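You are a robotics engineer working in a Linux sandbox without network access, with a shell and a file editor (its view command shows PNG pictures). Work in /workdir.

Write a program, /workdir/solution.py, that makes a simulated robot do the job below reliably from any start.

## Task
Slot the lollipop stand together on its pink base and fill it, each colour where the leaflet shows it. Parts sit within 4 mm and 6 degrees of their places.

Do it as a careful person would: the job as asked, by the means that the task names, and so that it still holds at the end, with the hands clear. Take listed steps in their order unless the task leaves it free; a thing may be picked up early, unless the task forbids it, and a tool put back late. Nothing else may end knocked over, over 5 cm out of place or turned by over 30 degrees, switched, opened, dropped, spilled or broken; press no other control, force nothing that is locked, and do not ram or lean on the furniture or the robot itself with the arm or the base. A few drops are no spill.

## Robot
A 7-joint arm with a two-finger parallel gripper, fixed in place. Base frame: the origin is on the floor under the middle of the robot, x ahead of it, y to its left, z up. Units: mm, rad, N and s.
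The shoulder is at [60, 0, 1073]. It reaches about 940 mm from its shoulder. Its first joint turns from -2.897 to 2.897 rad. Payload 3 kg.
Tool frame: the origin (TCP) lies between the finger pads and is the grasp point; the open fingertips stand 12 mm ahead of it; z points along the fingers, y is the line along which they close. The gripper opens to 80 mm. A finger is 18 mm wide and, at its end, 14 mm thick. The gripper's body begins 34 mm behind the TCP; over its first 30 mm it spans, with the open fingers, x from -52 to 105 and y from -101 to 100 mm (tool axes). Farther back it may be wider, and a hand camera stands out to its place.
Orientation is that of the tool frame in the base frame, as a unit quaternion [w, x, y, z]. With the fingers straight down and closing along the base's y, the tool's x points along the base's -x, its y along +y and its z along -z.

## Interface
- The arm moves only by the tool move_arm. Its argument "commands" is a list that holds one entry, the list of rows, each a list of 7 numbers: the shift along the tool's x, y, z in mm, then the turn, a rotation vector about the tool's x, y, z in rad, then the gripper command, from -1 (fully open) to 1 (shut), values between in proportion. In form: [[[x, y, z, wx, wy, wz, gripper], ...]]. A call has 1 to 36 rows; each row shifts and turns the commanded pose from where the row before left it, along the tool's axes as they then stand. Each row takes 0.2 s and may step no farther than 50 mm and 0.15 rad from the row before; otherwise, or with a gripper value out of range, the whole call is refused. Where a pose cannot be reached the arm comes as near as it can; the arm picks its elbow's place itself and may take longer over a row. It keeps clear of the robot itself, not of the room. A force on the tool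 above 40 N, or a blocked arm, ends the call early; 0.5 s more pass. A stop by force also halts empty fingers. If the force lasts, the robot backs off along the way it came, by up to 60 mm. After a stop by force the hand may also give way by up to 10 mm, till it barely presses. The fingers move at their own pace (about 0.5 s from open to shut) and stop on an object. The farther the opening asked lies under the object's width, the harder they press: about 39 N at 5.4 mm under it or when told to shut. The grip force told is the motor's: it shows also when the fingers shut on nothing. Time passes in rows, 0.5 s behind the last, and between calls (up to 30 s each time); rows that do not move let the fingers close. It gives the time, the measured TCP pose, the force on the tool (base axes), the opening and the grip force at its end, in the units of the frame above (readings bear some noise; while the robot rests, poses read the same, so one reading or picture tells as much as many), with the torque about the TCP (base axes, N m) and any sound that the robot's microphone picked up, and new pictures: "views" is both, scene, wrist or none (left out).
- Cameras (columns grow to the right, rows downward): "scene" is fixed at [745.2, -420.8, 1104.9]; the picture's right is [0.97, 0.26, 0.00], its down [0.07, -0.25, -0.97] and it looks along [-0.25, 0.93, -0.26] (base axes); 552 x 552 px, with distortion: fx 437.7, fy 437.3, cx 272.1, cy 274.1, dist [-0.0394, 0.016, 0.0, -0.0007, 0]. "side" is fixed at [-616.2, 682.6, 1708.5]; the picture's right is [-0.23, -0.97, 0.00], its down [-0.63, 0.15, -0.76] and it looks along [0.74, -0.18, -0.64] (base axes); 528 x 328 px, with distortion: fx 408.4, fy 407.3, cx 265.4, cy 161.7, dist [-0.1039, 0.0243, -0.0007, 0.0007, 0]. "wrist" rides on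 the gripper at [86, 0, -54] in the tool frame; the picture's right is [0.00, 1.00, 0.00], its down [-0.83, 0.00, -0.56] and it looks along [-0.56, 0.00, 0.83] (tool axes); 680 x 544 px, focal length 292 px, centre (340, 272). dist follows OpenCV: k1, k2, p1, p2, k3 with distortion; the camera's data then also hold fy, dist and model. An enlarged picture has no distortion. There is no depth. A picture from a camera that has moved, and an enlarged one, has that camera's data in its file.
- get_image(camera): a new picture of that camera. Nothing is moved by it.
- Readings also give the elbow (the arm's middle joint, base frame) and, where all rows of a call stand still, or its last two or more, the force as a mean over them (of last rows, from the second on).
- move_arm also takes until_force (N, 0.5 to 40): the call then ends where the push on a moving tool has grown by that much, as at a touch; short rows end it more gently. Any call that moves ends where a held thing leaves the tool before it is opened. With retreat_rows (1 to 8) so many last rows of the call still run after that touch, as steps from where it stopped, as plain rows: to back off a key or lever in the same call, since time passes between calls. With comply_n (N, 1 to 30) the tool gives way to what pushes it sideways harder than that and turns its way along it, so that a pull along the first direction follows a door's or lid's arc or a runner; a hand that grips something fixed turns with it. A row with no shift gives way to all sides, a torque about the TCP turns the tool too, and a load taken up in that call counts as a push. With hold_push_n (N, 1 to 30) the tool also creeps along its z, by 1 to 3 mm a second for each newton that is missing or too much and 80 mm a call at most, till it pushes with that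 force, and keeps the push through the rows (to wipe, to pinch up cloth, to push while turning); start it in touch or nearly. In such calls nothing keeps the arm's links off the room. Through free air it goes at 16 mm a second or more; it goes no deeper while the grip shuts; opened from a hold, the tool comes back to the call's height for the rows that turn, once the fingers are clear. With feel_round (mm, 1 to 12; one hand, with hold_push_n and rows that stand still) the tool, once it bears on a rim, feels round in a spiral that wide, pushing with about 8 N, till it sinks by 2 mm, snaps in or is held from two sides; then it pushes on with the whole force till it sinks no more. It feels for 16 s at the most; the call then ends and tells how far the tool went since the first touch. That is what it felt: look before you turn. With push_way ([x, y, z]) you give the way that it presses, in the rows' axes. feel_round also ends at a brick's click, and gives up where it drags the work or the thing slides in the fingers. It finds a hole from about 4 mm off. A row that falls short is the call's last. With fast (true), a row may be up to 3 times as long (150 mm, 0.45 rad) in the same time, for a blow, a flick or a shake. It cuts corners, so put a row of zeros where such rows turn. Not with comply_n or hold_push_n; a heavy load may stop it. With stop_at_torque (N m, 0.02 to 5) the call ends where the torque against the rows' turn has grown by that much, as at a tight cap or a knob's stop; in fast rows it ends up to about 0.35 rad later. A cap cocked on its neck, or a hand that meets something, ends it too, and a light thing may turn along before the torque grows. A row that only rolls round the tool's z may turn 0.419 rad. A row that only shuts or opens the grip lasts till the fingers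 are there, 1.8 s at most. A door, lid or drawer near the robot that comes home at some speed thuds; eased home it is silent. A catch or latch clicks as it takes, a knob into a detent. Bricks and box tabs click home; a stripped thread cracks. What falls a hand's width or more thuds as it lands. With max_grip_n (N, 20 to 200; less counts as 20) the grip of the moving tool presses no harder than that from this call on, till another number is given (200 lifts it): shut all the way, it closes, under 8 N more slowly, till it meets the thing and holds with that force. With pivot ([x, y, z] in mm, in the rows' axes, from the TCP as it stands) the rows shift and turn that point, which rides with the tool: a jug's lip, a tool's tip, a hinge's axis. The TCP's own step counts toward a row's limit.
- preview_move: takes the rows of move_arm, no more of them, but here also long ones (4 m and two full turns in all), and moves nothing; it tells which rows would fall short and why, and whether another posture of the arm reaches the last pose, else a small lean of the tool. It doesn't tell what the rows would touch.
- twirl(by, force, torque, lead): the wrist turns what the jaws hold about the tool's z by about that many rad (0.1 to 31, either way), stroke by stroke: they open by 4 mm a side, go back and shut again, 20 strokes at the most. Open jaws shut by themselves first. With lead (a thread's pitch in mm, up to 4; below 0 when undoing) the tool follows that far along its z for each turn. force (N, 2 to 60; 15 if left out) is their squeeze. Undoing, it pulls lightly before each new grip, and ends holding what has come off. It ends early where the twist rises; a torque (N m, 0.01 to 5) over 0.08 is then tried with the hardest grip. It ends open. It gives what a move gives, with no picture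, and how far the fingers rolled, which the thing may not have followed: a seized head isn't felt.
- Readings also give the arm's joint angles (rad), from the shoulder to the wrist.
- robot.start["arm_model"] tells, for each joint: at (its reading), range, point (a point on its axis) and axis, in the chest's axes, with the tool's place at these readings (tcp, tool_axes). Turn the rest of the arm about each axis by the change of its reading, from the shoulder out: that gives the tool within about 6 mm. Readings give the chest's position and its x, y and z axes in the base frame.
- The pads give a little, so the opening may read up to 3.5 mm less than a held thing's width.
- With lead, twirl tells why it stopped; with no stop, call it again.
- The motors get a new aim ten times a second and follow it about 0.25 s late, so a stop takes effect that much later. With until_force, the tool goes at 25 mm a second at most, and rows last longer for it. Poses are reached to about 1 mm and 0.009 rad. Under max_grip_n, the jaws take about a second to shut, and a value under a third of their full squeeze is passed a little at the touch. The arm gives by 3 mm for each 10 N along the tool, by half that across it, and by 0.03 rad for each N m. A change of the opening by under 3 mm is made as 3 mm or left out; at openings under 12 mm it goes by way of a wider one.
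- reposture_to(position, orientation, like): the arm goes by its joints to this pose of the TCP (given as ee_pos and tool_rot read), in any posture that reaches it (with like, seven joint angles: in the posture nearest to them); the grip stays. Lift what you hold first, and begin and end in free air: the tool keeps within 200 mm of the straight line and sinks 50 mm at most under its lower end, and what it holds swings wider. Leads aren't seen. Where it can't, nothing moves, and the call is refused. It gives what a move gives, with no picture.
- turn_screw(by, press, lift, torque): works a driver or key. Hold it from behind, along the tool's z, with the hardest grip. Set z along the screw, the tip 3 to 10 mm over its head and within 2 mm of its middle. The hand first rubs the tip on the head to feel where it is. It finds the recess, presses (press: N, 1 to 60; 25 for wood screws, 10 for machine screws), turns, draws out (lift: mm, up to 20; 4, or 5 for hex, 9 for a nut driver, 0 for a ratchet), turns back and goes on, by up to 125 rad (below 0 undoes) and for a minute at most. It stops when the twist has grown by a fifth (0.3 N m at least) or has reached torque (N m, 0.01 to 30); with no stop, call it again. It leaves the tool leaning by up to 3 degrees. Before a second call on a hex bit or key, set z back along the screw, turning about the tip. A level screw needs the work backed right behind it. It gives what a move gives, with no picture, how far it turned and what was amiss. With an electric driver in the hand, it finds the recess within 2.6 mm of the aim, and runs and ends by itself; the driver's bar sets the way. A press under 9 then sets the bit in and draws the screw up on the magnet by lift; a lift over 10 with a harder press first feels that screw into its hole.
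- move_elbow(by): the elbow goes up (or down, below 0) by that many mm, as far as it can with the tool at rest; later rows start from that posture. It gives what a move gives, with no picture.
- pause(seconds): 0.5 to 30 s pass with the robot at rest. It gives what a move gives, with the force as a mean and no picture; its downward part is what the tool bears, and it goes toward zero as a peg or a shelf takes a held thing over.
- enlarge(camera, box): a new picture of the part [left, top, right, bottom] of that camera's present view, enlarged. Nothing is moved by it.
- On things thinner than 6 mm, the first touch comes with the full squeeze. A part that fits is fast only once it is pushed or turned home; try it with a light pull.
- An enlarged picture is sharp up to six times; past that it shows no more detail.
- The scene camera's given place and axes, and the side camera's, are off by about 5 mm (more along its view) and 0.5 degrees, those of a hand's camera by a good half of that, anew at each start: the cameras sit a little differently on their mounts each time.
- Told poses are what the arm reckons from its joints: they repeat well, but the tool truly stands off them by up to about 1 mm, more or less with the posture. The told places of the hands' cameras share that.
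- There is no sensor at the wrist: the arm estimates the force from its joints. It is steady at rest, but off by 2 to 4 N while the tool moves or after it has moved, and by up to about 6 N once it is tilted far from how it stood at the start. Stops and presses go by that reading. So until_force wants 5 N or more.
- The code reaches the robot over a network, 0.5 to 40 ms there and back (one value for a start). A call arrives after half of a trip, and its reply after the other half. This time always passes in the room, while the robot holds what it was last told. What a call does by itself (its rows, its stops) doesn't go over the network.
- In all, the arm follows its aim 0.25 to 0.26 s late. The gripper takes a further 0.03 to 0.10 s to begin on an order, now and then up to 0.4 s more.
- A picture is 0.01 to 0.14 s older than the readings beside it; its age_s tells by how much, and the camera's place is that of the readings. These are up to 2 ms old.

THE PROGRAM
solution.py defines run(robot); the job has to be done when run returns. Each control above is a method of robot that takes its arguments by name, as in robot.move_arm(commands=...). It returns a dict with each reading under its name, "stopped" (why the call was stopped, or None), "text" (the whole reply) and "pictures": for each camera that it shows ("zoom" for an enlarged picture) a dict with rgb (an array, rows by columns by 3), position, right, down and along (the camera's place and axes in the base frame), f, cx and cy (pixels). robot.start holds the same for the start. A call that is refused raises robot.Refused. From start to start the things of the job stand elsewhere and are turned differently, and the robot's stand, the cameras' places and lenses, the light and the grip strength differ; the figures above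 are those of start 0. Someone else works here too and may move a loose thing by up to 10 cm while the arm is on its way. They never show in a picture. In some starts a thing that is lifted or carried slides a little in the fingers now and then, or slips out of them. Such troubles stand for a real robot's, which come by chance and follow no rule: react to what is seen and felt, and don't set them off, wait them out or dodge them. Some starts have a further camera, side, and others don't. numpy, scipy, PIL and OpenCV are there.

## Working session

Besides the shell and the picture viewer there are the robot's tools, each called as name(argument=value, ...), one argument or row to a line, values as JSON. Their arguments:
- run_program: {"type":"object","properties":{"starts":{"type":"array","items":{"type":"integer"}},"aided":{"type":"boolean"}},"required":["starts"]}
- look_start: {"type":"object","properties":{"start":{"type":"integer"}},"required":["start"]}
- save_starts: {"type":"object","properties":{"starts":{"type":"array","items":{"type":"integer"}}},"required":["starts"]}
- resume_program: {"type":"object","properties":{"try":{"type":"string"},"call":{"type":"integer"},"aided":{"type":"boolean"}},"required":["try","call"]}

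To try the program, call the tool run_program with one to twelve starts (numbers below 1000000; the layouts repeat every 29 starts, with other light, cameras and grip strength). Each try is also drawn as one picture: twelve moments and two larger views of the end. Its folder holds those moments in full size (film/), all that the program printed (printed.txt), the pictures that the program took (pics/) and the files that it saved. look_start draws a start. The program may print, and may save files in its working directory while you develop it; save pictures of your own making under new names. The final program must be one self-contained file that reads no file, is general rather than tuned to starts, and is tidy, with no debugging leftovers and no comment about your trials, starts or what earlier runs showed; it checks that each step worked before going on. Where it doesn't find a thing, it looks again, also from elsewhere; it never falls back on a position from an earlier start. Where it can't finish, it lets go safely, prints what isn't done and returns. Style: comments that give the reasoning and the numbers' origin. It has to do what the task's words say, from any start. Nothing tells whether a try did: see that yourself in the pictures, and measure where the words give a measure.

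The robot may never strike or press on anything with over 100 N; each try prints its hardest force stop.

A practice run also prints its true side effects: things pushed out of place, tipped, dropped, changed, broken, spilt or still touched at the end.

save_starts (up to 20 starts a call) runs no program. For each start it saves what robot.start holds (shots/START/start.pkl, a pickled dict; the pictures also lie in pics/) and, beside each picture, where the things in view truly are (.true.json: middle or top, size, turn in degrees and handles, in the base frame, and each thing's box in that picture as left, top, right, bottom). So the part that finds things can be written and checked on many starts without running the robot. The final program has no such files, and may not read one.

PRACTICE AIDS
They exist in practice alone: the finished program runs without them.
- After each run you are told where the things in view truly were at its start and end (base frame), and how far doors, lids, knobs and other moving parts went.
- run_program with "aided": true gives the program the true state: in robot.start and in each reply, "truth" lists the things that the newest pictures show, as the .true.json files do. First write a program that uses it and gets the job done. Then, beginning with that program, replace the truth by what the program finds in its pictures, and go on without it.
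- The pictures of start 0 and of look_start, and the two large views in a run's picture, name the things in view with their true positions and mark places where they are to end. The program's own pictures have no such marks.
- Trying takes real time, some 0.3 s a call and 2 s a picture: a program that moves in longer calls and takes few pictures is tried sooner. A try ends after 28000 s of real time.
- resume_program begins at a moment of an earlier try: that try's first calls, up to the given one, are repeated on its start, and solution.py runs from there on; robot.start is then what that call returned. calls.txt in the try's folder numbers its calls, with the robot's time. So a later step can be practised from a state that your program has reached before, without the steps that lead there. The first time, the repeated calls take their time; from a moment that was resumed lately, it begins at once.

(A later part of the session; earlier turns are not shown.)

```bash
cd /workdir && cat src/g_planning.py src/h_stand.py
```

```text
# ---------------------------------------------------------------------------------------------------------------------
# Planning grips and routes
# ---------------------------------------------------------------------------------------------------------------------

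IMPOSSIBLE = 1000.0
STAND_OFF = 60.0  # the hand comes in and leaves along its fingers by this much
BALL_WIDTH, BALL_AHEAD = 26.0, 4.5  # a ball sinks into the pads' grooves; held this far out, the tips clear the table
ARM_FOOT, MAST = box(-130, 150, -100, 100, 0, 1000), box(-175, -160, 165, 180, 0, 1600)  # as the room cameras show them


def crowding(room, least, ample):
    """A cost that grows as the room shrinks from ample to least."""
    return np.where(room < least, IMPOSSIBLE, 3 * np.clip((ample - room) / (ample - least), 0, 1) ** 2)


def raised(pose, height):
    return shift(height * Z) @ pose


def backed(tool, distance=STAND_OFF):
    return tool @ shift(-distance * Z)


def spread_over(poses, balls):
    """Centres (poses, balls, 3) and radii of balls that ride with each of the poses."""
    return carry_each(poses, balls[:, :3]), balls[:, 3]


def tools_round(point, azimuth, tilts):
    """Tool poses at a point, from all sides, with the fingers closing along a level line."""
    return [shift(point) @ turn((azimuth + aside * DEG) * Z) @ turn(tilt * DEG * Y) @ DOWN
            for aside in range(0, 360, 15) for tilt in tilts]


def keeps_off(tool, thing):
    """Whether the hand's body is clear of the thing that its fingers hold."""
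    return room_round(*spread_over([tool], HAND_BALLS), thing.boxes)[0] > 4


def grips_to_fit(thing):
    """Cost, tool pose and width of each grip in which the hand camera sees what has to be slotted in."""
    if isinstance(thing.shape, Lollipop):
        # By the ball, the stick slanting towards the camera: its tip is then seen, and the hand keeps off the card.
        stick = -thing.pose[:3, 2]
        for tool in tools_round(thing.pose[:3, 3], heading(stick), range(-54, 55, 9)):
            x, y, z = stick @ tool[:3, :3]
            slant = np.arctan2(x, z) / DEG
            if abs(y) < 0.55 and 30 < slant < 58:
                yield ((slant - 45) / 14) ** 2 + (y / 0.45) ** 2, backed(tool, BALL_AHEAD), BALL_WIDTH
        return
    if thing.shape is SIDE:  # by the two edges of its post, so that the camera faces the panel
        spots = [(cost, shift(POST_X, 0, SIDE_HEIGHT - depth) @ turn(s * np.pi / 2 * Z))
                 for s in (1, -1) for cost, depth in ((0, 26), (0.5, 17))]
        width, leans = POST_WIDTH, (0, 12, 24, 36, -12, -24)
    else:  # from above and off the middle, so that the camera looks down past the near end
        width, heights, offsets = ((RAIL_WIDTH, (15, 18), (28, 5, 50)) if thing.shape is RAIL
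                                   else (CARD_THICKNESS, (CARD_HEIGHT - 26, CARD_HEIGHT - 14), (40, 60)))
        spots = [(abs(x - offsets[0]) / 30 + 0.5 * (z > heights[0]), turn(angle * Z) @ shift(-x, 0, z))
                 for x in offsets for z in heights for angle in (0, np.pi)]
        leans = (0, 12, 24, -12, -24)
    for (cost, spot), lean in itertools.product(spots, leans):
        tool = thing.pose @ spot @ DOWN @ turn(-lean * DEG * Y)
        if keeps_off(tool, thing):
            yield cost + (lean / 30) ** 2, tool, width


def grips_to_shift(thing):
    """As above, for merely laying a thing elsewhere. Any grip on a rail will do, and any that keeps off a lollipop's
    frill. Panels have none, since they cannot stand on the table."""
    if thing.shape is RAIL:
        quarters = quarters_over(thing)
        width, height = (RAIL_HEIGHT, 20) if quarters % 2 else (RAIL_WIDTH, 16)
        for x, angle, lean in itertools.product(range(-96, 97, 24), (0, np.pi), range(-48, 49, 12)):
            tool = (rolled(thing.pose, -quarters * np.pi / 2) @ shift(x, 0, height) @ turn(angle * Z) @ DOWN
                    @ turn(lean * DEG * Y))
            if keeps_off(tool, thing):
                yield abs(x) / 50 + (lean / 30) ** 2, tool, width
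    if not isinstance(thing.shape, Lollipop):
        return
    stick, fingers = -thing.pose[:3, 2], finger_boxes(BALL_WIDTH) + finger_boxes(BALL_WIDTH + 14)
    frill = np.array([[*FRILL_RADIUS * level(angle)[:2], -STICK_START, 0] for angle in np.arange(0, 360, 30) * DEG]
                     + [[0, 0, -down, STICK_RADIUS] for down in range(24, 50, 3)])
    for tool in tools_round(thing.pose[:3, 3], heading(stick), range(-48, 49, 12)):
        sideways, steepness = abs(stick @ tool[:3, 1]), -tool[2, 2]
        if sideways < 0.05:
            yield 4 + 6 * (1 - steepness), shift((STICK_START + 12) * stick) @ backed(tool, 6), 2 * STICK_RADIUS
        away = -unit(stick - (stick @ tool[:3, 1]) * tool[:3, 1])
        for aside in (0, 2, 4):  # a slanting grip holds the ball nearer to the pads' edge, and past 45 degrees poorly
            grip = shift(aside * away) @ backed(tool, BALL_AHEAD)
            if room_round(*spread_over([inv(grip) @ thing.pose], frill), fingers)[0] > 0 and keeps_off(grip, thing):
                yield 2 * sideways + 4 * (sideways > 0.75) + 3 * (1 - steepness) + aside / 2, grip, BALL_WIDTH
                break


def tools_to_push(thing, way):
    """Cost and pose of the shut fingers behind a lollipop's ball: down by the table, or just over the frill."""
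    frame = shift(thing.pose[:3, 3]) @ turn(heading(way) * Z)
    stances = [(roll, pitch, -7) for roll in (0, -20, 20) for pitch in (0, -20, 20)] + [(0, 0, 5.5), (0, 20, 5.5)]
    for (roll, pitch, height), quarter, aside in itertools.product(stances, range(4), (0, -3, 3)):
        attitude = turn(DEG * (roll * X + pitch * Y)) @ turn(quarter * np.pi / 2 * Z) @ DOWN
        ahead, _, below = np.abs(attitude[:3, :2]) @ [9, 14]  # how far the tips' corners stand out from their middle
        tool = frame @ shift(-BALL_RADIUS - 5 - ahead, aside, height + below) @ backed(attitude, 12)
        if room_round(*spread_over([tool, backed(tool, 20)], hand_balls(0)), thing.boxes).min() > 0.5:
            yield (abs(roll) + abs(pitch)) / 30 + abs(aside) / 6 + 0.3 * (quarter % 2) + 0.5 * (height > 0), tool


def alike_poses(shape, pose):
    """The poses in which a shape fills the same room."""
    count = 24 if isinstance(shape, Lollipop) else 1 if shape is SIDE else 2
    return [pose @ turn(2 * np.pi * k / count * Z) for k in range(count)]


def nearest_alike(shape, pose, near):
    if isinstance(shape, Lollipop):
        return shift(pose[:3, 3]) @ swing(near[:3, 2], pose[:3, 2]) @ shift(-near[:3, 3]) @ near
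    return min(alike_poses(shape, pose), key=lambda alike: apart(alike, near)[1])


class Reach(typing.NamedTuple):
    """How the hand takes or leaves a thing."""
    cost: float = IMPOSSIBLE
    tool: np.ndarray = None
    width: float = 0.0  # of the thing between the pads
    gap: float = 0.0  # of the open fingers
    rise: float = 0.0  # that lifts the thing clear of all else
    empty: np.ndarray = None  # posture from which the empty hand moves in
    laden: np.ndarray = None  # posture with the thing lifted


def cheapest(reaches):
    return sorted(reaches, key=lambda reach: reach.cost)


class Planner:
    """Plans over the scene's table, among the given things."""

    def __init__(self, kinematics, scene, things):
        self.kinematics, self.scene, self.things = kinematics, scene, things
        self.boxes, self.floor = [ARM_FOOT, MAST] + boxes_of(things), scene.table_height

    def room(self, centres, radii):
        return np.minimum(room_round(centres, radii, self.boxes), (centres[..., 2] - radii).min(1) - self.floor)

    def rise_for(self, shape, pose):
        rises = np.arange(40, 141, 10)
        rooms = self.room(*spread_over([raised(pose, rise) for rise in rises], shape.balls))
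        return rises[np.argmax(rooms >= min(20, rooms.max()))] + shape.sag

    def for_hand(self, tool, width, rise, cost=0.0):
        """Weighs a pose of the hand alone. Its tips may come close to the table, whose height is known well."""
        way = [backed(tool, distance) for distance in (0, 12, 25, 40, STAND_OFF)]
        way += [raised(tool, height) for height in np.linspace(0, rise, 5)[1:]]
        cost += crowding(self.room(*spread_over(way, HAND_BALLS)).min(), 4, 16)
        reaches = [Reach()]
        for gap, risk in ((round(width + 14), 0), (round(width + 7), 1)) if cost < IMPOSSIBLE else ():
            fingers = room_round(*spread_over(way, hand_balls(gap)[len(HAND_BALLS):]), self.boxes).min()
            tips = min(pose[2, 3] - np.abs(pose[2, :3]) @ half for pose, half, _ in moved(tool, finger_boxes(gap)))
            risk += crowding(fingers, 0.5, 7) + crowding(tips - self.floor, -1, 1.5)
            reaches.append(Reach(cost + risk, tool, width, gap, rise))
            if risk < 1:
                break
        return cheapest(reaches)[0]

    def for_arm(self, reach, near=None):
        """Adds the best posture of the arm, if need be one near a given posture, and its cost."""
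        postures = self.kinematics.postures(reach.tool) if reach.cost < IMPOSSIBLE else []
        if len(postures):
            balls = self.kinematics.arm_balls(postures)[1:]
            costs = self.kinematics.strain(postures) + crowding(self.room(*balls), 8, 45)
            costs += crowding(room_round(*balls, [MAST], within=110), 60, 110)  # the elbow nears it as the hand rises
            if near is not None:  # swinging the wrist over makes for a long carry
                costs += 0.3 * np.abs(postures[:, 4] - near[4])
            for index in np.argsort(costs)[:12:4]:
                empty, laden = (self.kinematics.follow(postures[index], end)
                                for end in (backed(reach.tool), raised(reach.tool, reach.rise)))
                if costs[index] < IMPOSSIBLE and empty is not None and laden is not None:
                    return reach._replace(cost=reach.cost + costs[index], empty=empty, laden=laden)
        return Reach()

    def delivery(self, shape, hold, width, goals, posture, bound=IMPOSSIBLE):
        """The best way to leave a thing at one of alike goals, given its pose in the tool frame."""
        best, rise = Reach(), self.rise_for(shape, goals[0])
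        for reach in cheapest(self.for_hand(goal @ inv(hold), width, rise) for goal in goals):
            if reach.cost < min(best.cost, bound):
                best = cheapest([best, self.for_arm(reach, posture)])[0]
        return best

    def picks(self, thing, grips):
        """The grips for which the hand has room. A thing that lies under another is taken only if need be."""
        lifted = spread_over([raised(thing.pose, height) for height in (3, 6, 10, 15)], thing.shape.balls)
        covered = room_round(*lifted, boxes_of(t for t in self.things if isinstance(t.shape, Part))).min() < -1.5
        rise = self.rise_for(thing.shape, thing.pose)
        return cheapest(self.for_hand(tool, width, rise, cost + 3 * covered) for cost, tool, width in grips)

    def transfer(self, thing, picks, goals, bound=IMPOSSIBLE):
        """The best of the picks for bringing the thing to a goal, with the cost of the whole."""
        best = Reach()
        for pick in picks:
            pick = self.for_arm(pick) if pick.cost < bound else pick
            if pick.cost < bound:
                hold = inv(pick.tool) @ thing.pose
                drop = self.delivery(thing.shape, hold, pick.width, goals, pick.laden, bound - pick.cost)
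                total = pick.cost + drop.cost
                if total < bound:
                    best, bound = pick._replace(cost=total), total - 0.3  # a smaller gain is not worth the search
        return best

    def ease_of(self, shape, goal):
        """The cost of leaving a lollipop at a goal, from the best of some usual grips."""
        holds = {aside: inv(backed(DOWN @ turn(aside * DEG * X) @ turn(-42 * DEG * Y), BALL_AHEAD))
                 for aside in (0, -22, 22)}
        return min(abs(aside) / 22 + self.delivery(shape, hold, BALL_WIDTH, alike_poses(shape, goal), None).cost
                   for aside, hold in holds.items())

    def fitting(self, thing, goal):
        return self.transfer(thing, self.picks(thing, grips_to_fit(thing)), alike_poses(thing.shape, goal))

    def free_spots(self, thing):
        """Cost and pose of unlike ways for the thing to lie on the table in easy reach, roomy and near ones first."""
        flat = shift(*-thing.pose[:2, 3], 0) @ (tipping if quarters_over(thing) else lying)(thing, self.floor)
        foot = self.kinematics.shoulder * [1, 1, 0]
        spots = [shift(foot + radius * level(azimuth * DEG)) @ turn(yaw * DEG * Z) @ flat
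                 for radius in range(380, 760, 45) for azimuth in range(-150, 150, 5) for yaw in range(0, 360, 45)]
        spots = np.array([spot for spot in spots if self.scene.from_edge(spot[:3, 3]) > 55
                          and min(map(self.scene.from_edge, carry(spot, thing.shape.feet))) > 45])
        rooms = room_round(*spread_over(spots, thing.shape.balls), self.boxes)
        costs = crowding(rooms, 15, 55) + norm(spots[:, :3, 3] - thing.pose[:3, 3], axis=1) / 300
        while costs.min() < IMPOSSIBLE:
            best = np.argmin(costs)
            yield costs[best], spots[best]
            unlike = np.abs(spots - spots[best])
            costs[(unlike[:, :3, :3].max((1, 2)) < 0.1) & (unlike[:, :3, 3].max(1) < 80)] = IMPOSSIBLE

    def strokes(self, thing):
        """Cost and vector of each straight slide that leaves a lollipop's ball with more room for a finger."""
        lengths = np.arange(0, 160, 5)
        for way in map(level, np.arange(0, 360, 5) * DEG):
            centres, radii = spread_over([shift(length * way) @ thing.pose for length in lengths], thing.shape.balls)
            rooms = room_round(centres, radii, self.boxes)
            inside = np.array([self.scene.from_edge(ball) for ball in centres[:, 0]])
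            passable = np.logical_and.accumulate((rooms > min(rooms[0], 0) - 1) & (inside >= min(inside[0], 50)))
            gained = np.where(passable, np.minimum(room_round(centres[:, :1], radii[:1], self.boxes), 28), -99)
            if gained.max() > gained[0] + 6:
                length = lengths[np.argmax(gained)]
                yield length / 50 + (28 - gained.max()) / 4, (length + 5) * way

    def pushing(self, thing):
        """The reach and the stroke by which the shut fingers best slide a lollipop out into the open."""
        best = Reach(), None
        for effort, stroke in sorted(self.strokes(thing), key=lambda entry: entry[0]):
            for cost, tool in tools_to_push(thing, stroke) if effort + 1 < best[0].cost else ():
                if self.room(*spread_over([tool, shift(stroke) @ tool], hand_balls(0))).min() < 1:
                    continue
                way = [shift(share * stroke) @ backed(tool, distance)
                       for share in np.linspace(0, 1, 12) for distance in (0, 25, STAND_OFF)]
                cost += effort + crowding(room_round(*spread_over(way, hand_balls(0)), self.boxes).min(), 1, 8)
                if cost + 1 < best[0].cost and self.for_arm(Reach(0, shift(stroke) @ tool)).cost < AWKWARD:
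                    best = min(best, (self.for_arm(Reach(cost, tool)), stroke), key=lambda push: push[0].cost)
        return best

    def shifting(self, thing, picks, goal, later):
        """The pick and the spot for laying a thing where the later planner can best take it for its goal."""
        least, best = IMPOSSIBLE, (Reach(), None)
        for cost, spot in itertools.islice(later.free_spots(thing), 60):
            if picks[0].cost + cost + 2.5 > least:  # leaving it and taking it again cost that much at best
                break
            cost += min(later.fitting(Thing(thing.shape, spot), goal).cost, 8)  # at worst it is shifted once more
            pick = self.transfer(thing, picks, [spot], least - cost)
            if pick.cost + cost < least:
                least, best = pick.cost + cost, (pick, spot)
        return best

    def rooms_in(self, postures, balls):
        """The room round arm, hand and load in each of the postures."""
        tools, centres, radii = self.kinematics.arm_balls(postures)
        return np.minimum(self.room(*spread_over(tools, balls)), self.room(centres, radii))

    def rooms_along(self, postures, balls):
        """The same at every 10 mm or so of moves from each posture to the next."""
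        ends = spread_over(self.kinematics.forward(postures)[0], balls)[0]
        counts = 2 + norm(np.diff(ends, axis=0), axis=2).max(1) // 10
        moves = [np.linspace(a, b, int(count)) for a, b, count in zip(postures, postures[1:], counts)]
        return self.rooms_in(np.vstack(moves), balls)

    def skyline(self, postures, points, balls):
        """The least heights at which to pass over a row of points in about these postures, rising only once."""
        levels = np.arange(points[:, 2].min(), points[:, 2].max() + 200, 20)
        trials = self.kinematics.bend_to(np.repeat(postures, len(levels), 0),
                                         np.array([[x, y, z] for x, y, _ in points for z in levels]))
        blocked = self.rooms_in(trials, balls).reshape(len(points), -1) < 22
        needs = np.r_[points[0, 2], np.where(blocked, levels + 20, levels[0]).max(1), points[-1, 2]]
        return np.minimum(np.maximum.accumulate(needs)[2:], np.maximum.accumulate(needs[::-1])[:1:-1])

    def route(self, start, goal, balls, laden):
        """Legs, each of postures, from start to goal: straight up, round the shoulder as low as is clear, and down."""
        bend_to, shoulder = self.kinematics.bend_to, self.kinematics.shoulder
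        ends = self.kinematics.forward([start, goal])[0][:, :3, 3]
        count = 2 + int(max(np.abs(goal - start).max() / 0.4, laden * norm(ends[1] - ends[0]) / 40))
        radii, azimuths, even = (np.linspace(*pair, count) for pair in (
            norm((ends - shoulder)[:, :2], axis=1), heading((ends - shoulder).T), ends[:, 2]))
        track = shoulder[:2] + np.c_[radii * np.cos(azimuths), radii * np.sin(azimuths)]
        profiles = [even] + [np.full(count, even.max() + rise) for rise in (0, 30, 60, 90, 130, 180, 240)]
        if laden:  # a load is high only where it has to be, so that it would not fall far
            lowest = self.skyline(np.linspace(start, goal, count), np.c_[track, even], balls)
            profiles[:0] = [lowest, lowest + 20, lowest + 40]
        cramped = [max(0, 25 - self.rooms_along([end, end], balls)[0]) for end in (start, goal)]
        best_room, best = 6, None
        for heights in profiles:
            points = np.c_[track, heights]
            up, down = ([posture, *bend_to(np.tile(posture, (4, 1)), np.linspace(end, point, 5)[1:])]
                        for posture, end, point in zip((start, goal), ends, points[[0, -1]]))
            across = bend_to(np.linspace(up[-1], down[-1], count), points)
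            room = min(self.rooms_along(leg, balls).min() + excused
                       for leg, excused in zip((up, down, across), (*cramped, 0)))
            if room > best_room:
                best_room, best = room, [up, *(across[k:k + 3] for k in range(0, count - 1, 2)), down[::-1]]
            if room > 18:
                break
        if best is None:
            raise NoWay("there is no clear way")
        return [leg[1:] for leg in best if norm(leg[-1] - leg[0]) > 0.002]


# ---------------------------------------------------------------------------------------------------------------------
# The stand. Its frame is the base's: seen from the front, x runs to the right and y to the back.
# ---------------------------------------------------------------------------------------------------------------------

SLOT_FLOOR = BASE_HEIGHT - SLOT_DEPTH


class Place:
    """Where a part belongs, the places that bear it, and the thing that sits there."""

    def __init__(self, name, shape, pose, bearers):
        self.name, self.shape, self.pose, self.bearers, self.thing = name, shape, pose, bearers, None
        self.searches_left, self.nudges_left = 3, 4  # for finding its thing, and for setting it straight


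class Stand:
    def __init__(self, base, rows):
        """places are in the order of the leaflet's steps."""
        self.base, self.rest = base, base.pose
        sides = [Place(name + " side", SIDE, shift(x, 0, SLOT_FLOOR) @ turn(np.pi / 2 * Z), [])
                 for name, x in (("left", -SLOT_X), ("right", SLOT_X))]
        rails = [Place(name + " rail", RAIL, shift(0, y, SLOT_FLOOR + height - RAIL_NOTCH), sides)
                 for name, (y, height) in zip(("back", "front"), SEATS)]
        card = Place("header card", CARD, shift(0, FORK_X, SLOT_FLOOR + FORK_FLOOR - CARD_NOTCH), sides)
        holes = [Place(f"{colour} lollipop in the {rail.name}", LOLLIPOPS[colour],
                       rail.pose @ shift(x, 0, RAIL_HEIGHT - HOLE_DEPTH + STICK_END), [rail])
                 for rail, row in zip(rails, rows)  # the far end of a row first, so that the hand need not reach over
                 for x, colour in sorted(zip(HOLE_XS, row), key=lambda hole: -norm(carry(base.pose, hole[0] * X)))]
        self.places = [*sides, *rails[::-1], card, *holes]  # the low rail first: it spaces the sides for the high one

    @property
    def things(self):
        return [self.base] + [place.thing for place in self.places if place.thing]

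    def due(self, place):
        """The pose that a part has in a stand without play."""
        return self.base.pose @ place.pose

    def opening(self, place):
        """The pose in which a part meets its bearers as they stand: a side can lean by 4 degrees in its slot."""
        due = self.due(place)
        foot = carry(due, place.shape.feet.mean(0) + RAIL_NOTCH * Z)
        offsets = [carry(bearer.thing.pose @ inv(self.due(bearer)), foot) - foot for bearer in place.bearers]
        return shift(np.mean(offsets, 0) * [1, 1, 0]) @ due if offsets else due

    def empty(self):
        return [place for place in self.places if not place.thing]

    def coming(self, place):
        """Stand-ins for the parts that will have been added by the time this place is filled."""
        return [Thing(other.shape, self.due(other)) for other in self.empty()[:self.empty().index(place)]]

    def lean(self, place):
        """How far a lollipop's ball stands to the right of its hole and behind it."""
        return (place.thing.pose - self.opening(place))[:3, 3] @ self.base.pose[:3, :2]

    def leans(self, place):
        """A side no longer rights itself from 2.4 degrees on. A lollipop leans by 5 degrees against the middle of a
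        wall of its hole, but can roll on into a corner, and passes 6 degrees once its ball has gone 4 mm that way."""
        if isinstance(place.shape, Lollipop):
            return np.abs(self.lean(place)).min() > 2.5
        return place.shape is SIDE and abs(place.thing.pose[:3, 2] @ self.base.pose[:3, 0]) > 1.2 * DEG

    def to_straighten(self):
        """Sides at once, but lollipops, which keep rolling, only when all else is done."""
        return [place for place in self.places if place.thing and place.nudges_left and self.leans(place)
                and (place.shape is SIDE or not self.empty())]

    def shift_to(self, pose):
        change = pose @ inv(self.base.pose)
        for thing in self.things:
            thing.pose = change @ thing.pose

    def fit(self, views, scene):
        """Brings the poses of base, sides and rails up to date. False if the stand is not seen where it was."""
        self.shift_to(self.rest)
        places = [place for place in self.places if place.thing and place.shape in (SIDE, RAIL)]
        frame = [self.base] + [place.thing for place in places]
        whole = np.array([1.5, 1.5, 1, 0.003, 0.003, 0.008])

        def arrange(values):
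            base = self.rest @ shift((values[:6] * whole)[:3]) @ turn((values[:6] * whole)[3:])
            return [base] + [base @ place.pose @ (shift(0.4 * a, 0.3 * b, 0) @ turn(0.03 * c * X) if place.shape is SIDE
                                                  else shift(1.5 * a, 0.5 * b, 0.4 * c))
                             for place, (a, b, c) in zip(places, values[6:].reshape(-1, 3))]

        fit = Fit([thing.shape for thing in frame], views, arrange, 3 + 3 * len(frame), boxes_of(scene.things, frame))
        if fit.share > 0.5:
            self.shift_to(fit.pose)
            for thing, pose in zip(frame, fit.poses):
                thing.pose = pose
        return fit.share > 0.5

    def find(self, views, scene):
        """Looks for the stand all about the place where it stood."""
        first = self.rest
        tops = scene.plan(views, BASE_HEIGHT).matches(["pink"], rectangle(236, 156), rectangle(276, 196))
        for guess in [first] + [nearest_alike(BASE, raised(top, -BASE_HEIGHT), first) for top in tops[:1]]:
            self.shift_to(guess)
            self.rest = fit_things(self.things, views, (6, 6, 0.3), (0.001, 0.001, 0.05),
                                   boxes_of(scene.things, self.things)).pose
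            if self.fit(views, scene):
                return
        self.rest = first
        self.shift_to(first)

    def sits(self, place, views, scene):
        """Whether a part that was let go has its feet home and leans only by its play. None if it is not seen well."""
        thing = place.thing
        fit = fit_things([thing], views, 2, 0.04, boxes_of(scene.things, [thing]))
        if scene.gone(thing, fit.pose, views) or (fit.samples > 60 and fit.share < 0.35):
            return False
        if not fit.good:
            return None
        goal, thing.pose = nearest_alike(place.shape, self.opening(place), fit.pose), fit.pose
        off = np.abs(carry(fit.pose, place.shape.feet) - carry(goal, place.shape.feet))
        return bool(np.all(off < np.maximum([4, 4, 0], place.shape.home)) and apart(fit.pose, goal)[1] < 12 * DEG)
```

```bash
cd /workdir && sed -n 1,290p src/i_job.py
```

```text
# ---------------------------------------------------------------------------------------------------------------------
# The job
# ---------------------------------------------------------------------------------------------------------------------

TOUCH = 9.0  # N; the force reading is off by up to 4 N on the move
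AWKWARD = 4.5  # a dearer grip than this is so cramped that the thing is better laid elsewhere first
PATIENCE = 30  # steps without a further place being filled


class Job:
    def __init__(self, robot):
        self.arm, self.scene, self.stand = Arm(robot), Scene(), None
        self.held, self.hold = None, None  # the thing in the hand and its pose in the tool frame
        self.sag = 0  # how much lower than that it may hang
        self.pick, self.origin = None, None  # how and from what pose it was taken
        self.to_blame = []  # the posture to blame if something now goes wrong
        self.trouble = None  # the last Retry, until things have been looked at again
        self.way_is_clear = self.approved = False

    def planner(self, but=(), also=()):
        things = [thing for thing in (*self.scene.things, *also) if thing not in (*but, self.held)]
        return Planner(self.arm.kinematics, self.scene, things)

    @property
    def base(self):
        return self.scene.all(BASE)[0]

    def loose(self, shape):
        return [thing for thing in self.scene.all(shape) if thing not in self.stand.things]

    def lost(self, thing, why):
        """Forgets a thing whose place is no longer known, and gives the Retry that has it looked for."""
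        self.scene.things.remove(thing)
        return Retry(f"the {thing.shape.name} {why}")

    # Moving ----------------------------------------------------------------------------------------------------------

    def check_hold(self):
        if self.held:
            self.held.pose = self.arm.tool @ self.hold
            if self.arm.opening < 0.4 * self.pick.width:
                thing, self.held = self.held, None
                raise self.lost(thing, "has slipped out")

    def move(self, goal, **options):
        self.arm.move(goal, **options)
        self.check_hold()

    def travel(self, posture):
        balls = hand_balls(round(self.arm.opening))
        if self.held:
            load = self.held.shape.balls
            sagging = inv(self.arm.tool) @ raised(self.held.pose, -self.sag)
            balls = np.vstack([balls, np.c_[carry(sagging, load[:, :3]), load[:, 3]]])
        self.to_blame = [posture]
        for leg in self.planner().route(self.arm.posture, posture, balls, bool(self.held)):
            self.arm.swing_through(leg)
            if not self.arm.stopped and (self.arm.short or np.abs(self.arm.posture - leg[-1]).max() > 0.35):
                self.arm.reposture(leg[-1])
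            self.check_hold()
            if self.arm.short:
                raise Retry("the arm was stopped on its way")

    # Looking ---------------------------------------------------------------------------------------------------------

    def look_down(self, point, yaw=0, tilt=0.1):
        """A list of one view of a point, or of none. It is taken from over shoulder height, above all on a table."""
        shoulder, planner = self.arm.kinematics.shoulder, self.planner()
        out = (point - shoulder) * [1, 1, 0]
        for radius in np.arange(np.clip(norm(out), 520, 850), 400, -40):
            tool = (shift(shoulder + radius * unit(out) + 30 * Z) @ turn((heading(out) + yaw * DEG) * Z)
                    @ shift((330 * tilt - 150) * X) @ turn(tilt * Y) @ DOWN)  # the point is then in mid picture
            reach = planner.for_arm(planner.for_hand(backed(tool, -STAND_OFF), 66, 0))
            if reach.cost < AWKWARD:
                with contextlib.suppress(NoWay):
                    self.travel(reach.empty)
                    self.to_blame = []
                    return [self.arm.look()]
        return []

    def look_round(self, point):
        """Views of a point from the left, from above and from the right."""
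        return self.look_down(point, -80, 0.2) + self.look_down(point, 0, 0.5) + self.look_down(point, 80, 0.2)

    def beside(self, point, degrees, radius=600):
        """A point at a handy distance from the shoulder, that much further round it."""
        shoulder = self.arm.kinematics.shoulder
        return shoulder + radius * level(heading(point - shoulder) + degrees * DEG)

    def find_base(self):
        """Looks round for the base, first where the room camera sees pink. Learns the camera's place and the table."""
        overview, first = View(self.arm.picture("scene"), Camera()), self.arm.tool[:3, 3]
        for _, middle, _ in blobs(overview, "pink", 7)[:1]:
            first = overview.at_height(middle, self.arm.kinematics.shoulder[2] - 300)  # at about a table's height
        for aside in (0, 30, -30, 60, -60, 90, -90, 120, -120):
            for eye, direction in base_rays(self.look_down(self.beside(first, aside))):
                middle = eye + 400 * direction / max(-direction[2], 0.3)
                self.arm.balance_white()  # again, since the fingers take on some of the colour of what is under them
                views = [view for aside in (-50, -25, 0, 25) for view in self.look_down(self.beside(middle, aside))]
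                views += self.look_round(middle)
                rays = base_rays(views)
                middle = meeting_point(rays) if len(rays) > 1 else middle
                for top in Plan(views, middle, 200, middle[2]).matches(["pink"], rectangle(236, 156),
                                                                       rectangle(276, 196))[:1]:
                    base = Thing(BASE, raised(top, -BASE_HEIGHT))
                    for _ in range(2):
                        fit = calibrate(self.arm.camera, base, views)
                        base.pose = fit.pose
                    if fit.good:
                        self.scene.things, self.scene.table_height = [base], base.pose[2, 3]
                        self.scene.table_outline = Plan(views, middle, 900, base.pose[2, 3]).table_outline()
                        return views
                    self.arm.camera.offset = np.eye(4)
        raise Stuck("the pink base was not found")

    def complete_scene(self, views):
        """Finds what is not known yet, looking from further places for as long as something is missing."""
        self.scene.find_missing(views)
        for aside, radius in ((-25, 700), (20, 700), (-50, 600), (0, 500), (45, 600), (0, 850)):
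            if not self.scene.missing():
                break
            views = views[-3:] + self.look_round(self.beside(self.base.middle, aside, radius))
            self.scene.find_missing(views)

    def survey(self):
        self.arm.set_fingers(80)
        self.arm.balance_white()
        views = self.find_base()
        self.complete_scene(views)
        for leaflet in self.scene.all(LEAFLET):
            rows = read_leaflet(leaflet, views) or read_leaflet(leaflet, self.look_round(carry(leaflet.pose, 150 * X)))
            if rows:
                self.choose_front(rows)
                self.stand = Stand(self.base, rows)
                return
        raise Stuck("the leaflet could not be read")

    def choose_front(self, rows):
        """The base is the same both ways round. The stand faces the arm or the lollipops, unless it is cramped so."""
        sweets = [thing.middle for thing in self.scene.things if isinstance(thing.shape, Lollipop)]
        front = unit(self.arm.kinematics.shoulder - self.base.middle)
        front += sum(0.1 * unit(sweet - self.base.middle) for sweet in sweets)
        parts = [thing for thing in self.scene.things if isinstance(thing.shape, Part)]

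        def cost(pose):
            stand = Stand(Thing(BASE, pose), rows)
            return 2.5 * (pose[:3, 1] @ front > 0) + max(
                self.planner(parts, stand.coming(place)).ease_of(place.shape, stand.due(place))
                for place in stand.places if isinstance(place.shape, Lollipop))

        self.base.pose = min(alike_poses(BASE, self.base.pose), key=cost)

    def look_again(self):
        """Forgets whatever is no longer where it was, and finds it anew."""
        self.arm.set_fingers(80)
        views = self.trouble.views + self.look_round(self.arm.tool[:3, 3])
        if not self.stand.fit(views, self.scene):
            views += self.look_round(self.base.middle)
            self.stand.find(views, self.scene)
        for thing in [thing for thing in self.scene.things if thing not in self.stand.things]:
            fit = fit_things([thing], views, 2, 0.02, boxes_of(self.scene.things, [thing]))
            if self.scene.gone(thing, thing.pose, views) or (fit.samples > 60 and not fit.good):
                self.scene.things.remove(thing)
        for place in self.stand.empty()[:1]:  # a part that slipped out may have fallen into its place
            if place.shape.name in self.scene.missing():
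                place.thing = Thing(place.shape, self.stand.due(place))
                if (self.stand.sits(place, views, self.scene)
                        and self.stand.sits(place, self.look_round(self.base.middle), self.scene)):
                    self.scene.things.append(place.thing)
                else:
                    place.thing = None
        self.complete_scene(views)
        self.trouble, self.way_is_clear = None, False

    def fit_stand(self, views):
        if not self.stand.fit(views, self.scene):
            raise Retry("the stand is not where it was")

    def fit_held(self, view, just_taken=False):
        """Measures the thing's pose in the hand, if it is seen. It can slide and pivot along the pads, not across."""
        shape, tool, screens = self.held.shape, self.arm.tool, boxes_of(self.scene.things, [self.held])
        by_ball = self.pick.width == BALL_WIDTH  # a ball turns every way, but cannot go far and still be held
        turns, views = np.array([0.04] * 3 if by_ball else [0.01, 0.03, 0.01]), [view]

        def fit_from(pose, doubt):
            along = 2 * (min(doubt, 0.75) if by_ball else doubt)
            deeper = 0.1 * along if shape is CARD and view in views else along  # edge on, it shows little of its depth
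            return fit_things([Thing(shape, pose)], views, (along, 1, deeper), turns * doubt, screens, tool)

        fit = fit_from(self.held.pose, 1 if just_taken else 0.15)
        if fit.support < 0.7 and shape is CARD:
            corner = min(carry(self.held.pose, shape.balls[:, :3]), key=lambda point: view.project(point)[1])
            views = self.arm.look_closely(view, [corner, tool[:3, 3]])
            fit = fit_from(self.held.pose, 0.5)
        if fit.support < 0.7 and not (by_ball and self.hold[0, 2] > 0.3):  # a stick that points away shows too little
            down = unit(carry(turn(-turn_of(tool)), -Z) * [1, 0, 1])
            slides, pivots, twists = (((0, 5), range(-54, 55, 18), (0, -14, 14)) if by_ball
                                      else (range(0, 41, 4), range(-30, 31, 3), (0,)))
            guesses = np.array([tool @ shift(slide * down) @ turn(pivot * DEG * Y) @ turn(twist * DEG * Z) @ self.hold
                                for slide in slides for pivot in pivots for twist in twists])
            if not by_ball:
                filled = colour_share(views, carry_each(guesses, shape.inside), shape.colour, [])
                guesses = [*guesses[len(pivots) // 2::len(pivots)], *guesses[np.argsort(-filled)[:24:2]]]
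            fits = [fit_from(self.held.pose, 1)] + [fit_from(fit_from(pose, 3).pose, 1) for pose in guesses]
            least = max(0.7, fit.support + 0.15) if fit.good else 0.55  # hiding edges must not pass for seeing them
            fit = max((other for other in fits if other.good and other.support > least and other.seen > fit.seen + 5),
                      key=lambda other: other.support + other.closeness, default=fit)
        if fit.good and by_ball:  # how far off its tip is has to be told from sizes, so a pixel's error counts
            views = self.arm.look_closely(view, carry(fit.pose, [BALL_RADIUS * Z, -STICK_END * Z]))
            fit = max(fit_from(fit.pose, 0.5), fit, key=lambda other: other.good and other.support > 0.55)
        if fit.good:
            self.held.pose, self.hold = fit.pose, inv(tool) @ fit.pose
        seen = fit.good or fit.share > 0.6  # most of its edges, though not all that a measurement needs
        self.sag = shape.sag if seen else 60
        return seen

    # Taking and leaving ----------------------------------------------------------------------------------------------

    def approach(self, thing, reach):
        self.arm.set_fingers(reach.gap)
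        self.travel(reach.empty)
        tool = reach.tool
        for distance in (20, 0):  # it may be moved at any time, so it is looked at before each leg
            view = self.arm.look()
            fit = self.scene.locate(thing, [view], (2.5, 2.5, 0.7), (0.015, 0.015, 0.04))
            if fit.support < 0.7:
                fit = max(fit, self.scene.locate(thing, [view], 4, 0.08), key=lambda fit: fit.closeness * fit.good)
            change = fit.pose @ inv(thing.pose)
            seen = fit.good and (fit.support > 0.85 or not self.scene.gone(thing, fit.pose, [view]))
            thing.pose = fit.pose if seen else thing.pose
            if not seen or apart(change @ tool, tool)[0] > 7:  # farther than the room that a grip is planned with
                self.move(backed(tool))
                raise Retry(f"the {thing.shape.name} is not where it was", view)
            tool = shift(carry(change, tool[:3, 3])) @ turn(turn_of(change) * Z) @ shift(-tool[:3, 3]) @ tool
            self.move(backed(tool, distance), step=5, until_force=TOUCH)
            if apart(self.arm.tool, backed(tool, distance))[0] > 4:
                self.move(backed(tool))
                raise Retry(f"something is in the way to the {thing.shape.name}")

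    def take(self, thing, pick):
        self.approach(thing, pick)
        self.arm.set_fingers(0)
        if abs(self.arm.opening - pick.width) > min(4, 0.6 * pick.width):
            self.arm.set_fingers(pick.gap)
            self.move(backed(self.arm.aim))
            raise Retry(f"the fingers missed the {thing.shape.name}")
        self.held, self.hold, self.pick, self.origin = thing, inv(self.arm.tool) @ thing.pose, pick, thing.pose
        self.move(raised(self.arm.aim, pick.rise), step=8)
        gripped = inv(self.hold)[:3, 3]
        self.fit_held(self.arm.look(), just_taken=True)
        if norm(carry(self.hold, gripped)) > (4 if thing.shape is CARD else 9):
            self.leave_at(self.origin @ inv(self.hold), pick.gap)
            raise Retry(f"the {thing.shape.name} has slid in the fingers")

    def release(self, gap):
        self.held.pose, self.held = self.arm.tool @ self.hold, None
        self.arm.set_fingers(self.arm.opening + 0.3)  # takes the squeeze off before the pads part from it
        self.arm.set_fingers(gap)
        self.move(backed(self.arm.aim), step=8)

    def bring_over(self, pose):
        """Carries the held thing to above a pose, and sets the hand anew if it slides. Gives the reach and a view."""
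        shape, goals = self.held.shape, alike_poses(self.held.shape, pose)
        for _ in range(4):
            feet = carry(self.hold, shape.feet)
            drop = self.planner().delivery(shape, self.hold, self.pick.width, goals, self.arm.posture)
            if drop.cost >= IMPOSSIBLE:
                break
            self.travel(drop.laden)
            view = self.arm.look()
            self.fit_held(view)
            if norm(carry(self.hold, shape.feet) - feet, axis=1).max() < 8:
                return drop, view
        return None, None

    def leave_at(self, tool, gap):
        """Goes down towards a pose of the hand until the held thing is borne, and lets go."""
        self.move(raised(tool, max(0, self.arm.tool[2, 3] - tool[2, 3])))
        self.move(raised(tool, -30), step=2.5, until_force=TOUCH)
        self.move(raised(self.arm.tool, 0.3))  # takes the strain off it
        self.release(gap)

    def put_down(self, *spots):
        """Sets the held thing down: at a given spot if that can be done, else at a free one or where it came from."""
        thing = self.held
        free = () if thing.shape in (SIDE, CARD) else itertools.islice(self.planner().free_spots(thing), 40)
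        for spot in itertools.chain(spots, (spot for _, spot in free), [self.origin]):
            drop, _ = self.bring_over(spot)
            if drop and quarters_over(Thing(thing.shape, self.origin)):
                self.move(drop.tool, step=8)
```

```bash
cd /workdir && sed -n 290,530p src/i_job.py; cat src/f_arm.py
```

```text
                self.move(drop.tool, step=8)
                self.release(drop.gap)
                raise self.lost(thing, "had to be tipped over")
            if drop:
                return self.leave_at(nearest_alike(thing.shape, spot, thing.pose) @ inv(self.hold), drop.gap)
        self.travel(self.pick.laden)
        self.leave_at(self.pick.tool, self.pick.gap)
        raise self.lost(thing, "has turned in the fingers")

    # Slotting in -----------------------------------------------------------------------------------------------------

    def misfit(self, goal):
        """How far each foot of the held thing is from its place."""
        return carry(self.held.pose, self.held.shape.feet) - carry(goal, self.held.shape.feet)

    def goal_of(self, place):
        return nearest_alike(place.shape, self.stand.opening(place), self.held.pose)

    def sight(self):
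        """Measures the held thing and the stand in one picture, so that the camera's errors cancel."""
        view = self.arm.look()
        if not self.fit_held(view):
            raise Retry(f"the {self.held.shape.name} is not seen in the hand")
        self.fit_stand([view])

    def hover(self, place, aside):
        """Brings the feet just over their place. The hand turns only in steps of half a degree, so that comes first."""
        lift = shift(aside * np.cross(Z, self.arm.tool[:3, 1]) + (place.shape.entry + 4) * Z)
        for _ in range(3):
            self.move(lift @ self.goal_of(place) @ inv(self.hold), step=8)
            self.sight()
            above = lift @ self.goal_of(place)
            uneven = np.ptp(self.misfit(above), axis=0).max()
            if uneven < 1.5 and np.all(np.less(apart(self.held.pose, above), (5, 1.5 * DEG))):
                break
        for _ in range(3):
            off = self.misfit(above).mean(0)
            if np.all(np.abs(off) < [0.55, 0.55, 1.5]):
                break
            self.move(shift(-off) @ self.arm.aim, step=5)

    def lower(self, place):
        """Goes down until something is felt, and tells how high over its place each foot then is."""
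        self.move(raised(self.arm.aim, -self.misfit(self.goal_of(place))[:, 2].mean() - 6), step=2, until_force=TOUCH)
        self.sight()
        return self.misfit(self.goal_of(place))[:, 2]

    def seat(self, place):
        drop, view = self.bring_over(self.stand.due(place))
        if not drop:
            raise Retry(f"the grip does not suit the {place.name}")
        self.fit_stand([view])
        for aside in (0, 1, -1, 2, -2):  # along the line of sight, where a picture tells least
            self.hover(place, aside * place.shape.play)
            heights = self.lower(place)
            if -4 < heights.max() < place.shape.home:
                break
            self.move(raised(self.arm.aim, place.shape.entry + 4 - heights.min()))
        else:
            self.move(raised(self.arm.aim, drop.rise - place.shape.entry))
            raise Retry(f"the {place.name} does not go in")
        tool = raised(self.arm.tool, 0.3)
        if isinstance(place.shape, Lollipop):  # it is leant back by most of its play, so as not to topple at random
            pivot = shift(carry(self.held.pose, (HOLE_DEPTH / 2 - STICK_END) * Z))
            leaning = (self.base.pose @ turn(-3.2 * DEG * X))[:3, 2]
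            tool = pivot @ swing(self.held.pose[:3, 2], leaning) @ inv(pivot) @ tool
        self.move(tool, step=2)
        place.thing = self.held
        self.release(drop.gap)
        place.thing.pose = nearest_alike(place.shape, place.thing.pose, self.stand.due(place))
        self.check_seat(place)

    def check_seat(self, place):
        views = [self.arm.look()]
        if not (self.stand.fit(views, self.scene) and self.stand.sits(place, views, self.scene)):
            self.inspect()

    def straighten_lollipop(self, place):
        """Rolls a lollipop along its row to the middle of its hole, between fingers that close to just its width."""
        planner, along, lean = self.planner([place.thing]), self.base.pose[:3, 0], self.stand.lean(place)
        tools = tools_round(place.thing.pose[:3, 3] - lean[0] / 2 * along, heading(along), range(0, 61, 12))
        reach = cheapest(planner.for_arm(planner.for_hand(backed(tool, BALL_AHEAD), BALL_WIDTH + abs(lean[0]), 0,
                                                          10 - 10 * abs(tool[:3, 1] @ along)), self.arm.posture)
                         for tool in tools if abs(tool[:3, 1] @ along) > 0.85)[0]
        if reach.cost >= IMPOSSIBLE:
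            return
        self.arm.set_fingers(reach.gap)
        self.travel(reach.empty)
        self.fit_stand([self.arm.look()])
        self.move(reach.tool, step=5, until_force=TOUCH)
        lean[0] *= -0.15  # a little past the middle, since the tip stays behind in its corner
        ball = self.stand.opening(place)[:3, 3] + self.base.pose[:3, :2] @ lean
        self.move(self.arm.aim @ shift(carry(inv(self.arm.tool), ball) * Y), step=2)
        self.arm.set_fingers(2 * BALL_RADIUS + 0.3)
        self.arm.set_fingers(reach.gap - 4)
        self.move(backed(reach.tool), step=8)
        self.check_seat(place)

    def straighten_side(self, place):
        """Stands a side up between the fingers. They stop 2 mm short of it, since letting go of a grip can tip it."""
        due, planner, reaches = self.stand.due(place), self.planner(), []
        for angle, roll, lean in itertools.product((0, 180), range(-30, 31, 15), range(-48, 49, 16)):
            slant = np.sin(abs(roll) * DEG)  # a far side is reached only with the fingers slanting across it
            pads = (due @ shift(POST_X, 0, SIDE_HEIGHT - 11 - 12 * slant) @ turn(angle * DEG * Z) @ DOWN
                    @ turn(roll * DEG * X) @ turn(lean * DEG * Y))
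            reach = planner.for_hand(backed(pads, 3), 30 + 50 * slant, 0, (lean / 30) ** 2 + 6 * slant)
            reaches.append(planner.for_arm(reach, self.arm.posture))
        reach = cheapest(reaches)[0]
        if reach.cost >= IMPOSSIBLE:
            return
        self.arm.set_fingers(reach.gap)
        self.travel(reach.empty)
        self.move(reach.tool, step=5, until_force=TOUCH)
        x, y, z = np.abs(due[:3, 1] @ reach.tool[:3, :3])
        self.arm.set_fingers((10 + 18 * (x + z)) / y)  # leaves 10 mm between the nearest corners of the 18 mm pads
        self.arm.robot.pause(seconds=1)
        self.arm.set_fingers(reach.gap)
        self.move(backed(reach.tool))
        self.fit_stand([self.arm.look()])

    # The steps -------------------------------------------------------------------------------------------------------

    def push_out(self, thing):
        """Slides a lollipop away from what keeps the fingers off it, if that can be done."""
        reach, stroke = self.planner([thing]).pushing(thing)
        if reach.cost < IMPOSSIBLE:
            self.approach(thing, reach)
            self.move(shift(stroke) @ self.arm.aim, step=4, until_force=TOUCH)
            self.move(shift(-3 * unit(stroke)) @ self.arm.aim)
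            self.move(backed(self.arm.aim))
            raise self.lost(thing, "had to be pushed into the open")

    def lay_elsewhere(self, thing, place):
        """Lays a thing where it can be taken when its place's turn has come. False if no way to do so is found."""
        planner = self.planner([thing])
        picks = cheapest(map(planner.for_arm, planner.picks(thing, grips_to_shift(thing))))[:12] or [Reach()]
        if picks[0].cost > AWKWARD + 1 and isinstance(thing.shape, Lollipop):
            self.push_out(thing)
        pick, spot = planner.shifting(thing, picks, self.stand.due(place),
                                      self.planner([thing], self.stand.coming(place)))
        if spot is not None:
            self.take(thing, pick)
            self.put_down(spot)
        return spot is not None

    def clear_the_way(self):
        """Goes through the job in thought. What the growing stand would put out of reach is laid elsewhere now."""
        used = []
        for place in self.stand.empty():
            goal, coming = self.stand.due(place), self.stand.coming(place)
            costs = {thing: self.planner([thing, *used], coming).fitting(thing, goal).cost
                     for thing in self.loose(place.shape) if thing not in used}
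            for thing in sorted(costs, key=costs.get)[:1]:
                used.append(thing)
                if costs[thing] > AWKWARD:
                    self.lay_elsewhere(thing, place)
        self.way_is_clear = True

    def fill(self, place):
        picks = {thing: self.planner([thing]).fitting(thing, self.stand.due(place))
                 for thing in self.loose(place.shape)}
        if not picks:
            place.searches_left -= 1
            raise (Retry if place.searches_left else Stuck)(f"no {place.shape.name} is to be seen")
        thing = min(picks, key=lambda thing: picks[thing].cost)
        if picks[thing].cost < IMPOSSIBLE:
            self.take(thing, picks[thing])
            self.seat(place)
        elif not any(self.lay_elsewhere(thing, place) for thing in picks):
            raise Stuck(f"the {place.shape.name} cannot be reached")

    def inspect(self):
        """Looks at the stand from all round. A part that bears others sits right if they do."""
        self.arm.set_fingers(80)
        views = self.look_round(self.base.middle)
        self.fit_stand(views)
        filled = [place for place in self.stand.places if place.thing]
        for place in [place for place in filled if not any(place in other.bearers for other in filled)]:
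            if self.stand.sits(place, views, self.scene) is False:
                place.thing = None
                raise Retry(f"the {place.name} does not sit right", *views)

    def step(self):
        if self.held:
            self.put_down()
        elif not self.stand:
            self.survey()
        elif self.trouble:
            self.look_again()
        elif self.stand.to_straighten():
            place = self.stand.to_straighten()[0]
            place.nudges_left -= 1
            (self.straighten_side if place.shape is SIDE else self.straighten_lollipop)(place)
        elif not self.way_is_clear:
            self.clear_the_way()
        elif self.stand.empty():
            self.fill(self.stand.empty()[0])
        else:
            self.inspect()
            self.approved = not self.stand.to_straighten()

    def do(self):
        fewest, steps = np.inf, 0
        while not self.approved:
            try:
                self.step()
            except Retry as trouble:
                print("Trying again:", trouble)
                self.trouble = trouble
                self.arm.kinematics.failed += self.to_blame
            steps += 1
            if self.stand and len(self.stand.empty()) < fewest:
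                fewest, steps, self.arm.kinematics.failed = len(self.stand.empty()), 0, []
            if steps > PATIENCE:
                raise Stuck("the same step keeps failing")

    def let_go(self):
        """Sets down what is held, by touch where it is if there is no better way, and takes the hand clear."""
        with contextlib.suppress(Retry, Stuck):
            if self.held:
                self.put_down()
        with contextlib.suppress(Retry):
            if self.held:
                lowest = carry(self.held.pose, self.held.shape.balls[:, :3])[:, 2].min()
                self.move(raised(self.arm.aim, self.scene.table_height - lowest), step=5, until_force=TOUCH)
                self.release(self.pick.gap)


def run(robot):
    job = Job(robot)
    try:
        job.do()
    except (Stuck, robot.Refused) as trouble:
        job.let_go()
        print(f"Not finished: {trouble}.")
    for place in job.stand.places if job.stand else ():
        if not place.thing or job.stand.leans(place):
            print(f"The {place.name} {'may lean too far' if place.thing else 'is not in place'}.")
# ---------------------------------------------------------------------------------------------------------------------
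# Driving the robot
# ---------------------------------------------------------------------------------------------------------------------

class Arm:
    """The robot's controls in terms of poses. Rows add up on the commanded pose, so that is tracked here as aim."""

    def __init__(self, robot):
        self.robot, self.kinematics, self.camera = robot, Kinematics(robot.start), Camera()
        self.aim = np.eye(4)
        self.read(robot.start)
        self.width = self.opening

    def read(self, reading):
        w, x, y, z = reading["tool_rot"]
        self.tool = shift(reading["ee_pos"]) @ turn(Rotation.from_quat([x, y, z, w]).as_rotvec())
        self.posture, self.opening = np.array(reading["joint angles"]), reading["opening"]
        self.stopped = reading["stopped"]
        distance, angle = apart(self.aim, self.tool)
        self.short = bool(self.stopped) or distance > 4 or angle > 0.03
        if self.short:
            self.aim = self.tool

    def pass_through(self, poses, **options):
        """One row for each pose, and a last one in which the arm comes to rest."""
        grip = float(np.clip(1 - self.width / 40, -1, 1))
        for batch in np.array_split(poses, 1 + (len(poses) - 1) // 35):
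            steps = [inv(a) @ b for a, b in zip([self.aim, *batch], [*batch, batch[-1]])]
            rows = [[*step[:3, 3].tolist(), *turn_of(step).tolist(), grip] for step in steps]
            reading = self.robot.move_arm(commands=[rows], **options)
            self.aim = batch[-1]
            self.read(reading)
            if self.short:
                break

    def move(self, goal, step=15, **options):
        """A straight move, in rows of step mm."""
        distance, angle = apart(self.aim, goal)
        count = max(1, int(np.ceil(max(distance / step, angle / 0.08))))
        change = inv(self.aim) @ goal
        self.pass_through([self.aim @ shift(share * change[:3, 3]) @ turn(share * turn_of(change))
                           for share in np.linspace(0, 1, count + 1)[1:]], **options)

    def swing_through(self, postures):
        """Takes the tool along the curve that it makes when all joints turn evenly, at 3/4 of a row's limits."""
        if np.any(np.greater(apart(self.aim, self.tool), (1.5, 0.014))):  # over the arm's own error: left by a stop
            self.aim = self.tool
        rows = []
        for first, last in zip([self.posture, *postures], postures):
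            rough = self.kinematics.forward(np.linspace(first, last, 11))[0]
            pace = np.max([apart(a, b) for a, b in zip(rough, rough[1:])] / np.array([37, 0.11]))
            rows.extend(np.linspace(first, last, 2 + int(10 * pace))[1:])
        self.pass_through(self.kinematics.forward(rows)[0])

    def reposture(self, posture):
        """Rows leave the elbow to the arm, so it may have to be set. Where that is refused, it stays as it is."""
        goal = self.kinematics.forward(posture)[0][0]
        x, y, z, w = Rotation.from_matrix(goal[:3, :3]).as_quat().tolist()
        with contextlib.suppress(self.robot.Refused):
            reading = self.robot.reposture_to(position=goal[:3, 3].tolist(), orientation=[w, x, y, z],
                                              like=posture.tolist())
            self.aim = goal
            self.read(reading)

    def set_fingers(self, width):
        self.width = min(width, 80)
        self.move(self.aim)

    def picture(self, camera="wrist"):
        return self.robot.get_image(camera=camera)["pictures"][camera]

    def view_of(self, picture):
        return View(picture, self.camera, moved(self.tool, [PALM, *finger_boxes(self.opening)]))

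    def look(self):
        return self.view_of(self.picture())

    def look_closely(self, view, points):
        """Views of the points from where the given view was taken, in tiles that are enlarged about threefold."""
        pixels, size = view.project(points), np.array(view.rgb.shape[1::-1])
        left, top = np.clip(pixels.min(0) - [90, 35], 0, size - 60)
        right, bottom = np.clip(pixels.max(0) + [90, 35], 60, size)
        rows = np.linspace(top, bottom, 2 + int((bottom - top) / 230))
        replies = (self.robot.enlarge(camera="wrist", box=[int(left), int(upper), int(right), int(lower)])
                   for upper, lower in zip(rows, rows[1:]))
        return [self.view_of(reply["pictures"]["zoom"]) for reply in replies]

    def balance_white(self):
        """Sets the camera's gains so that the white shanks of the open fingers come out grey."""
        view = self.look()
        shanks = np.array([[[10, s * (self.opening / 2 + out + back / 3), -back] for back in range(16, 30, 2)]
                           for s in (1, -1) for out in (8, 10, 12)])
        white = np.median(view.sample(view.project(carry(self.tool, shanks))), (0, 1))
        gains = self.camera.gains / white
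        self.camera.gains = np.float32(gains / gains.min())
```

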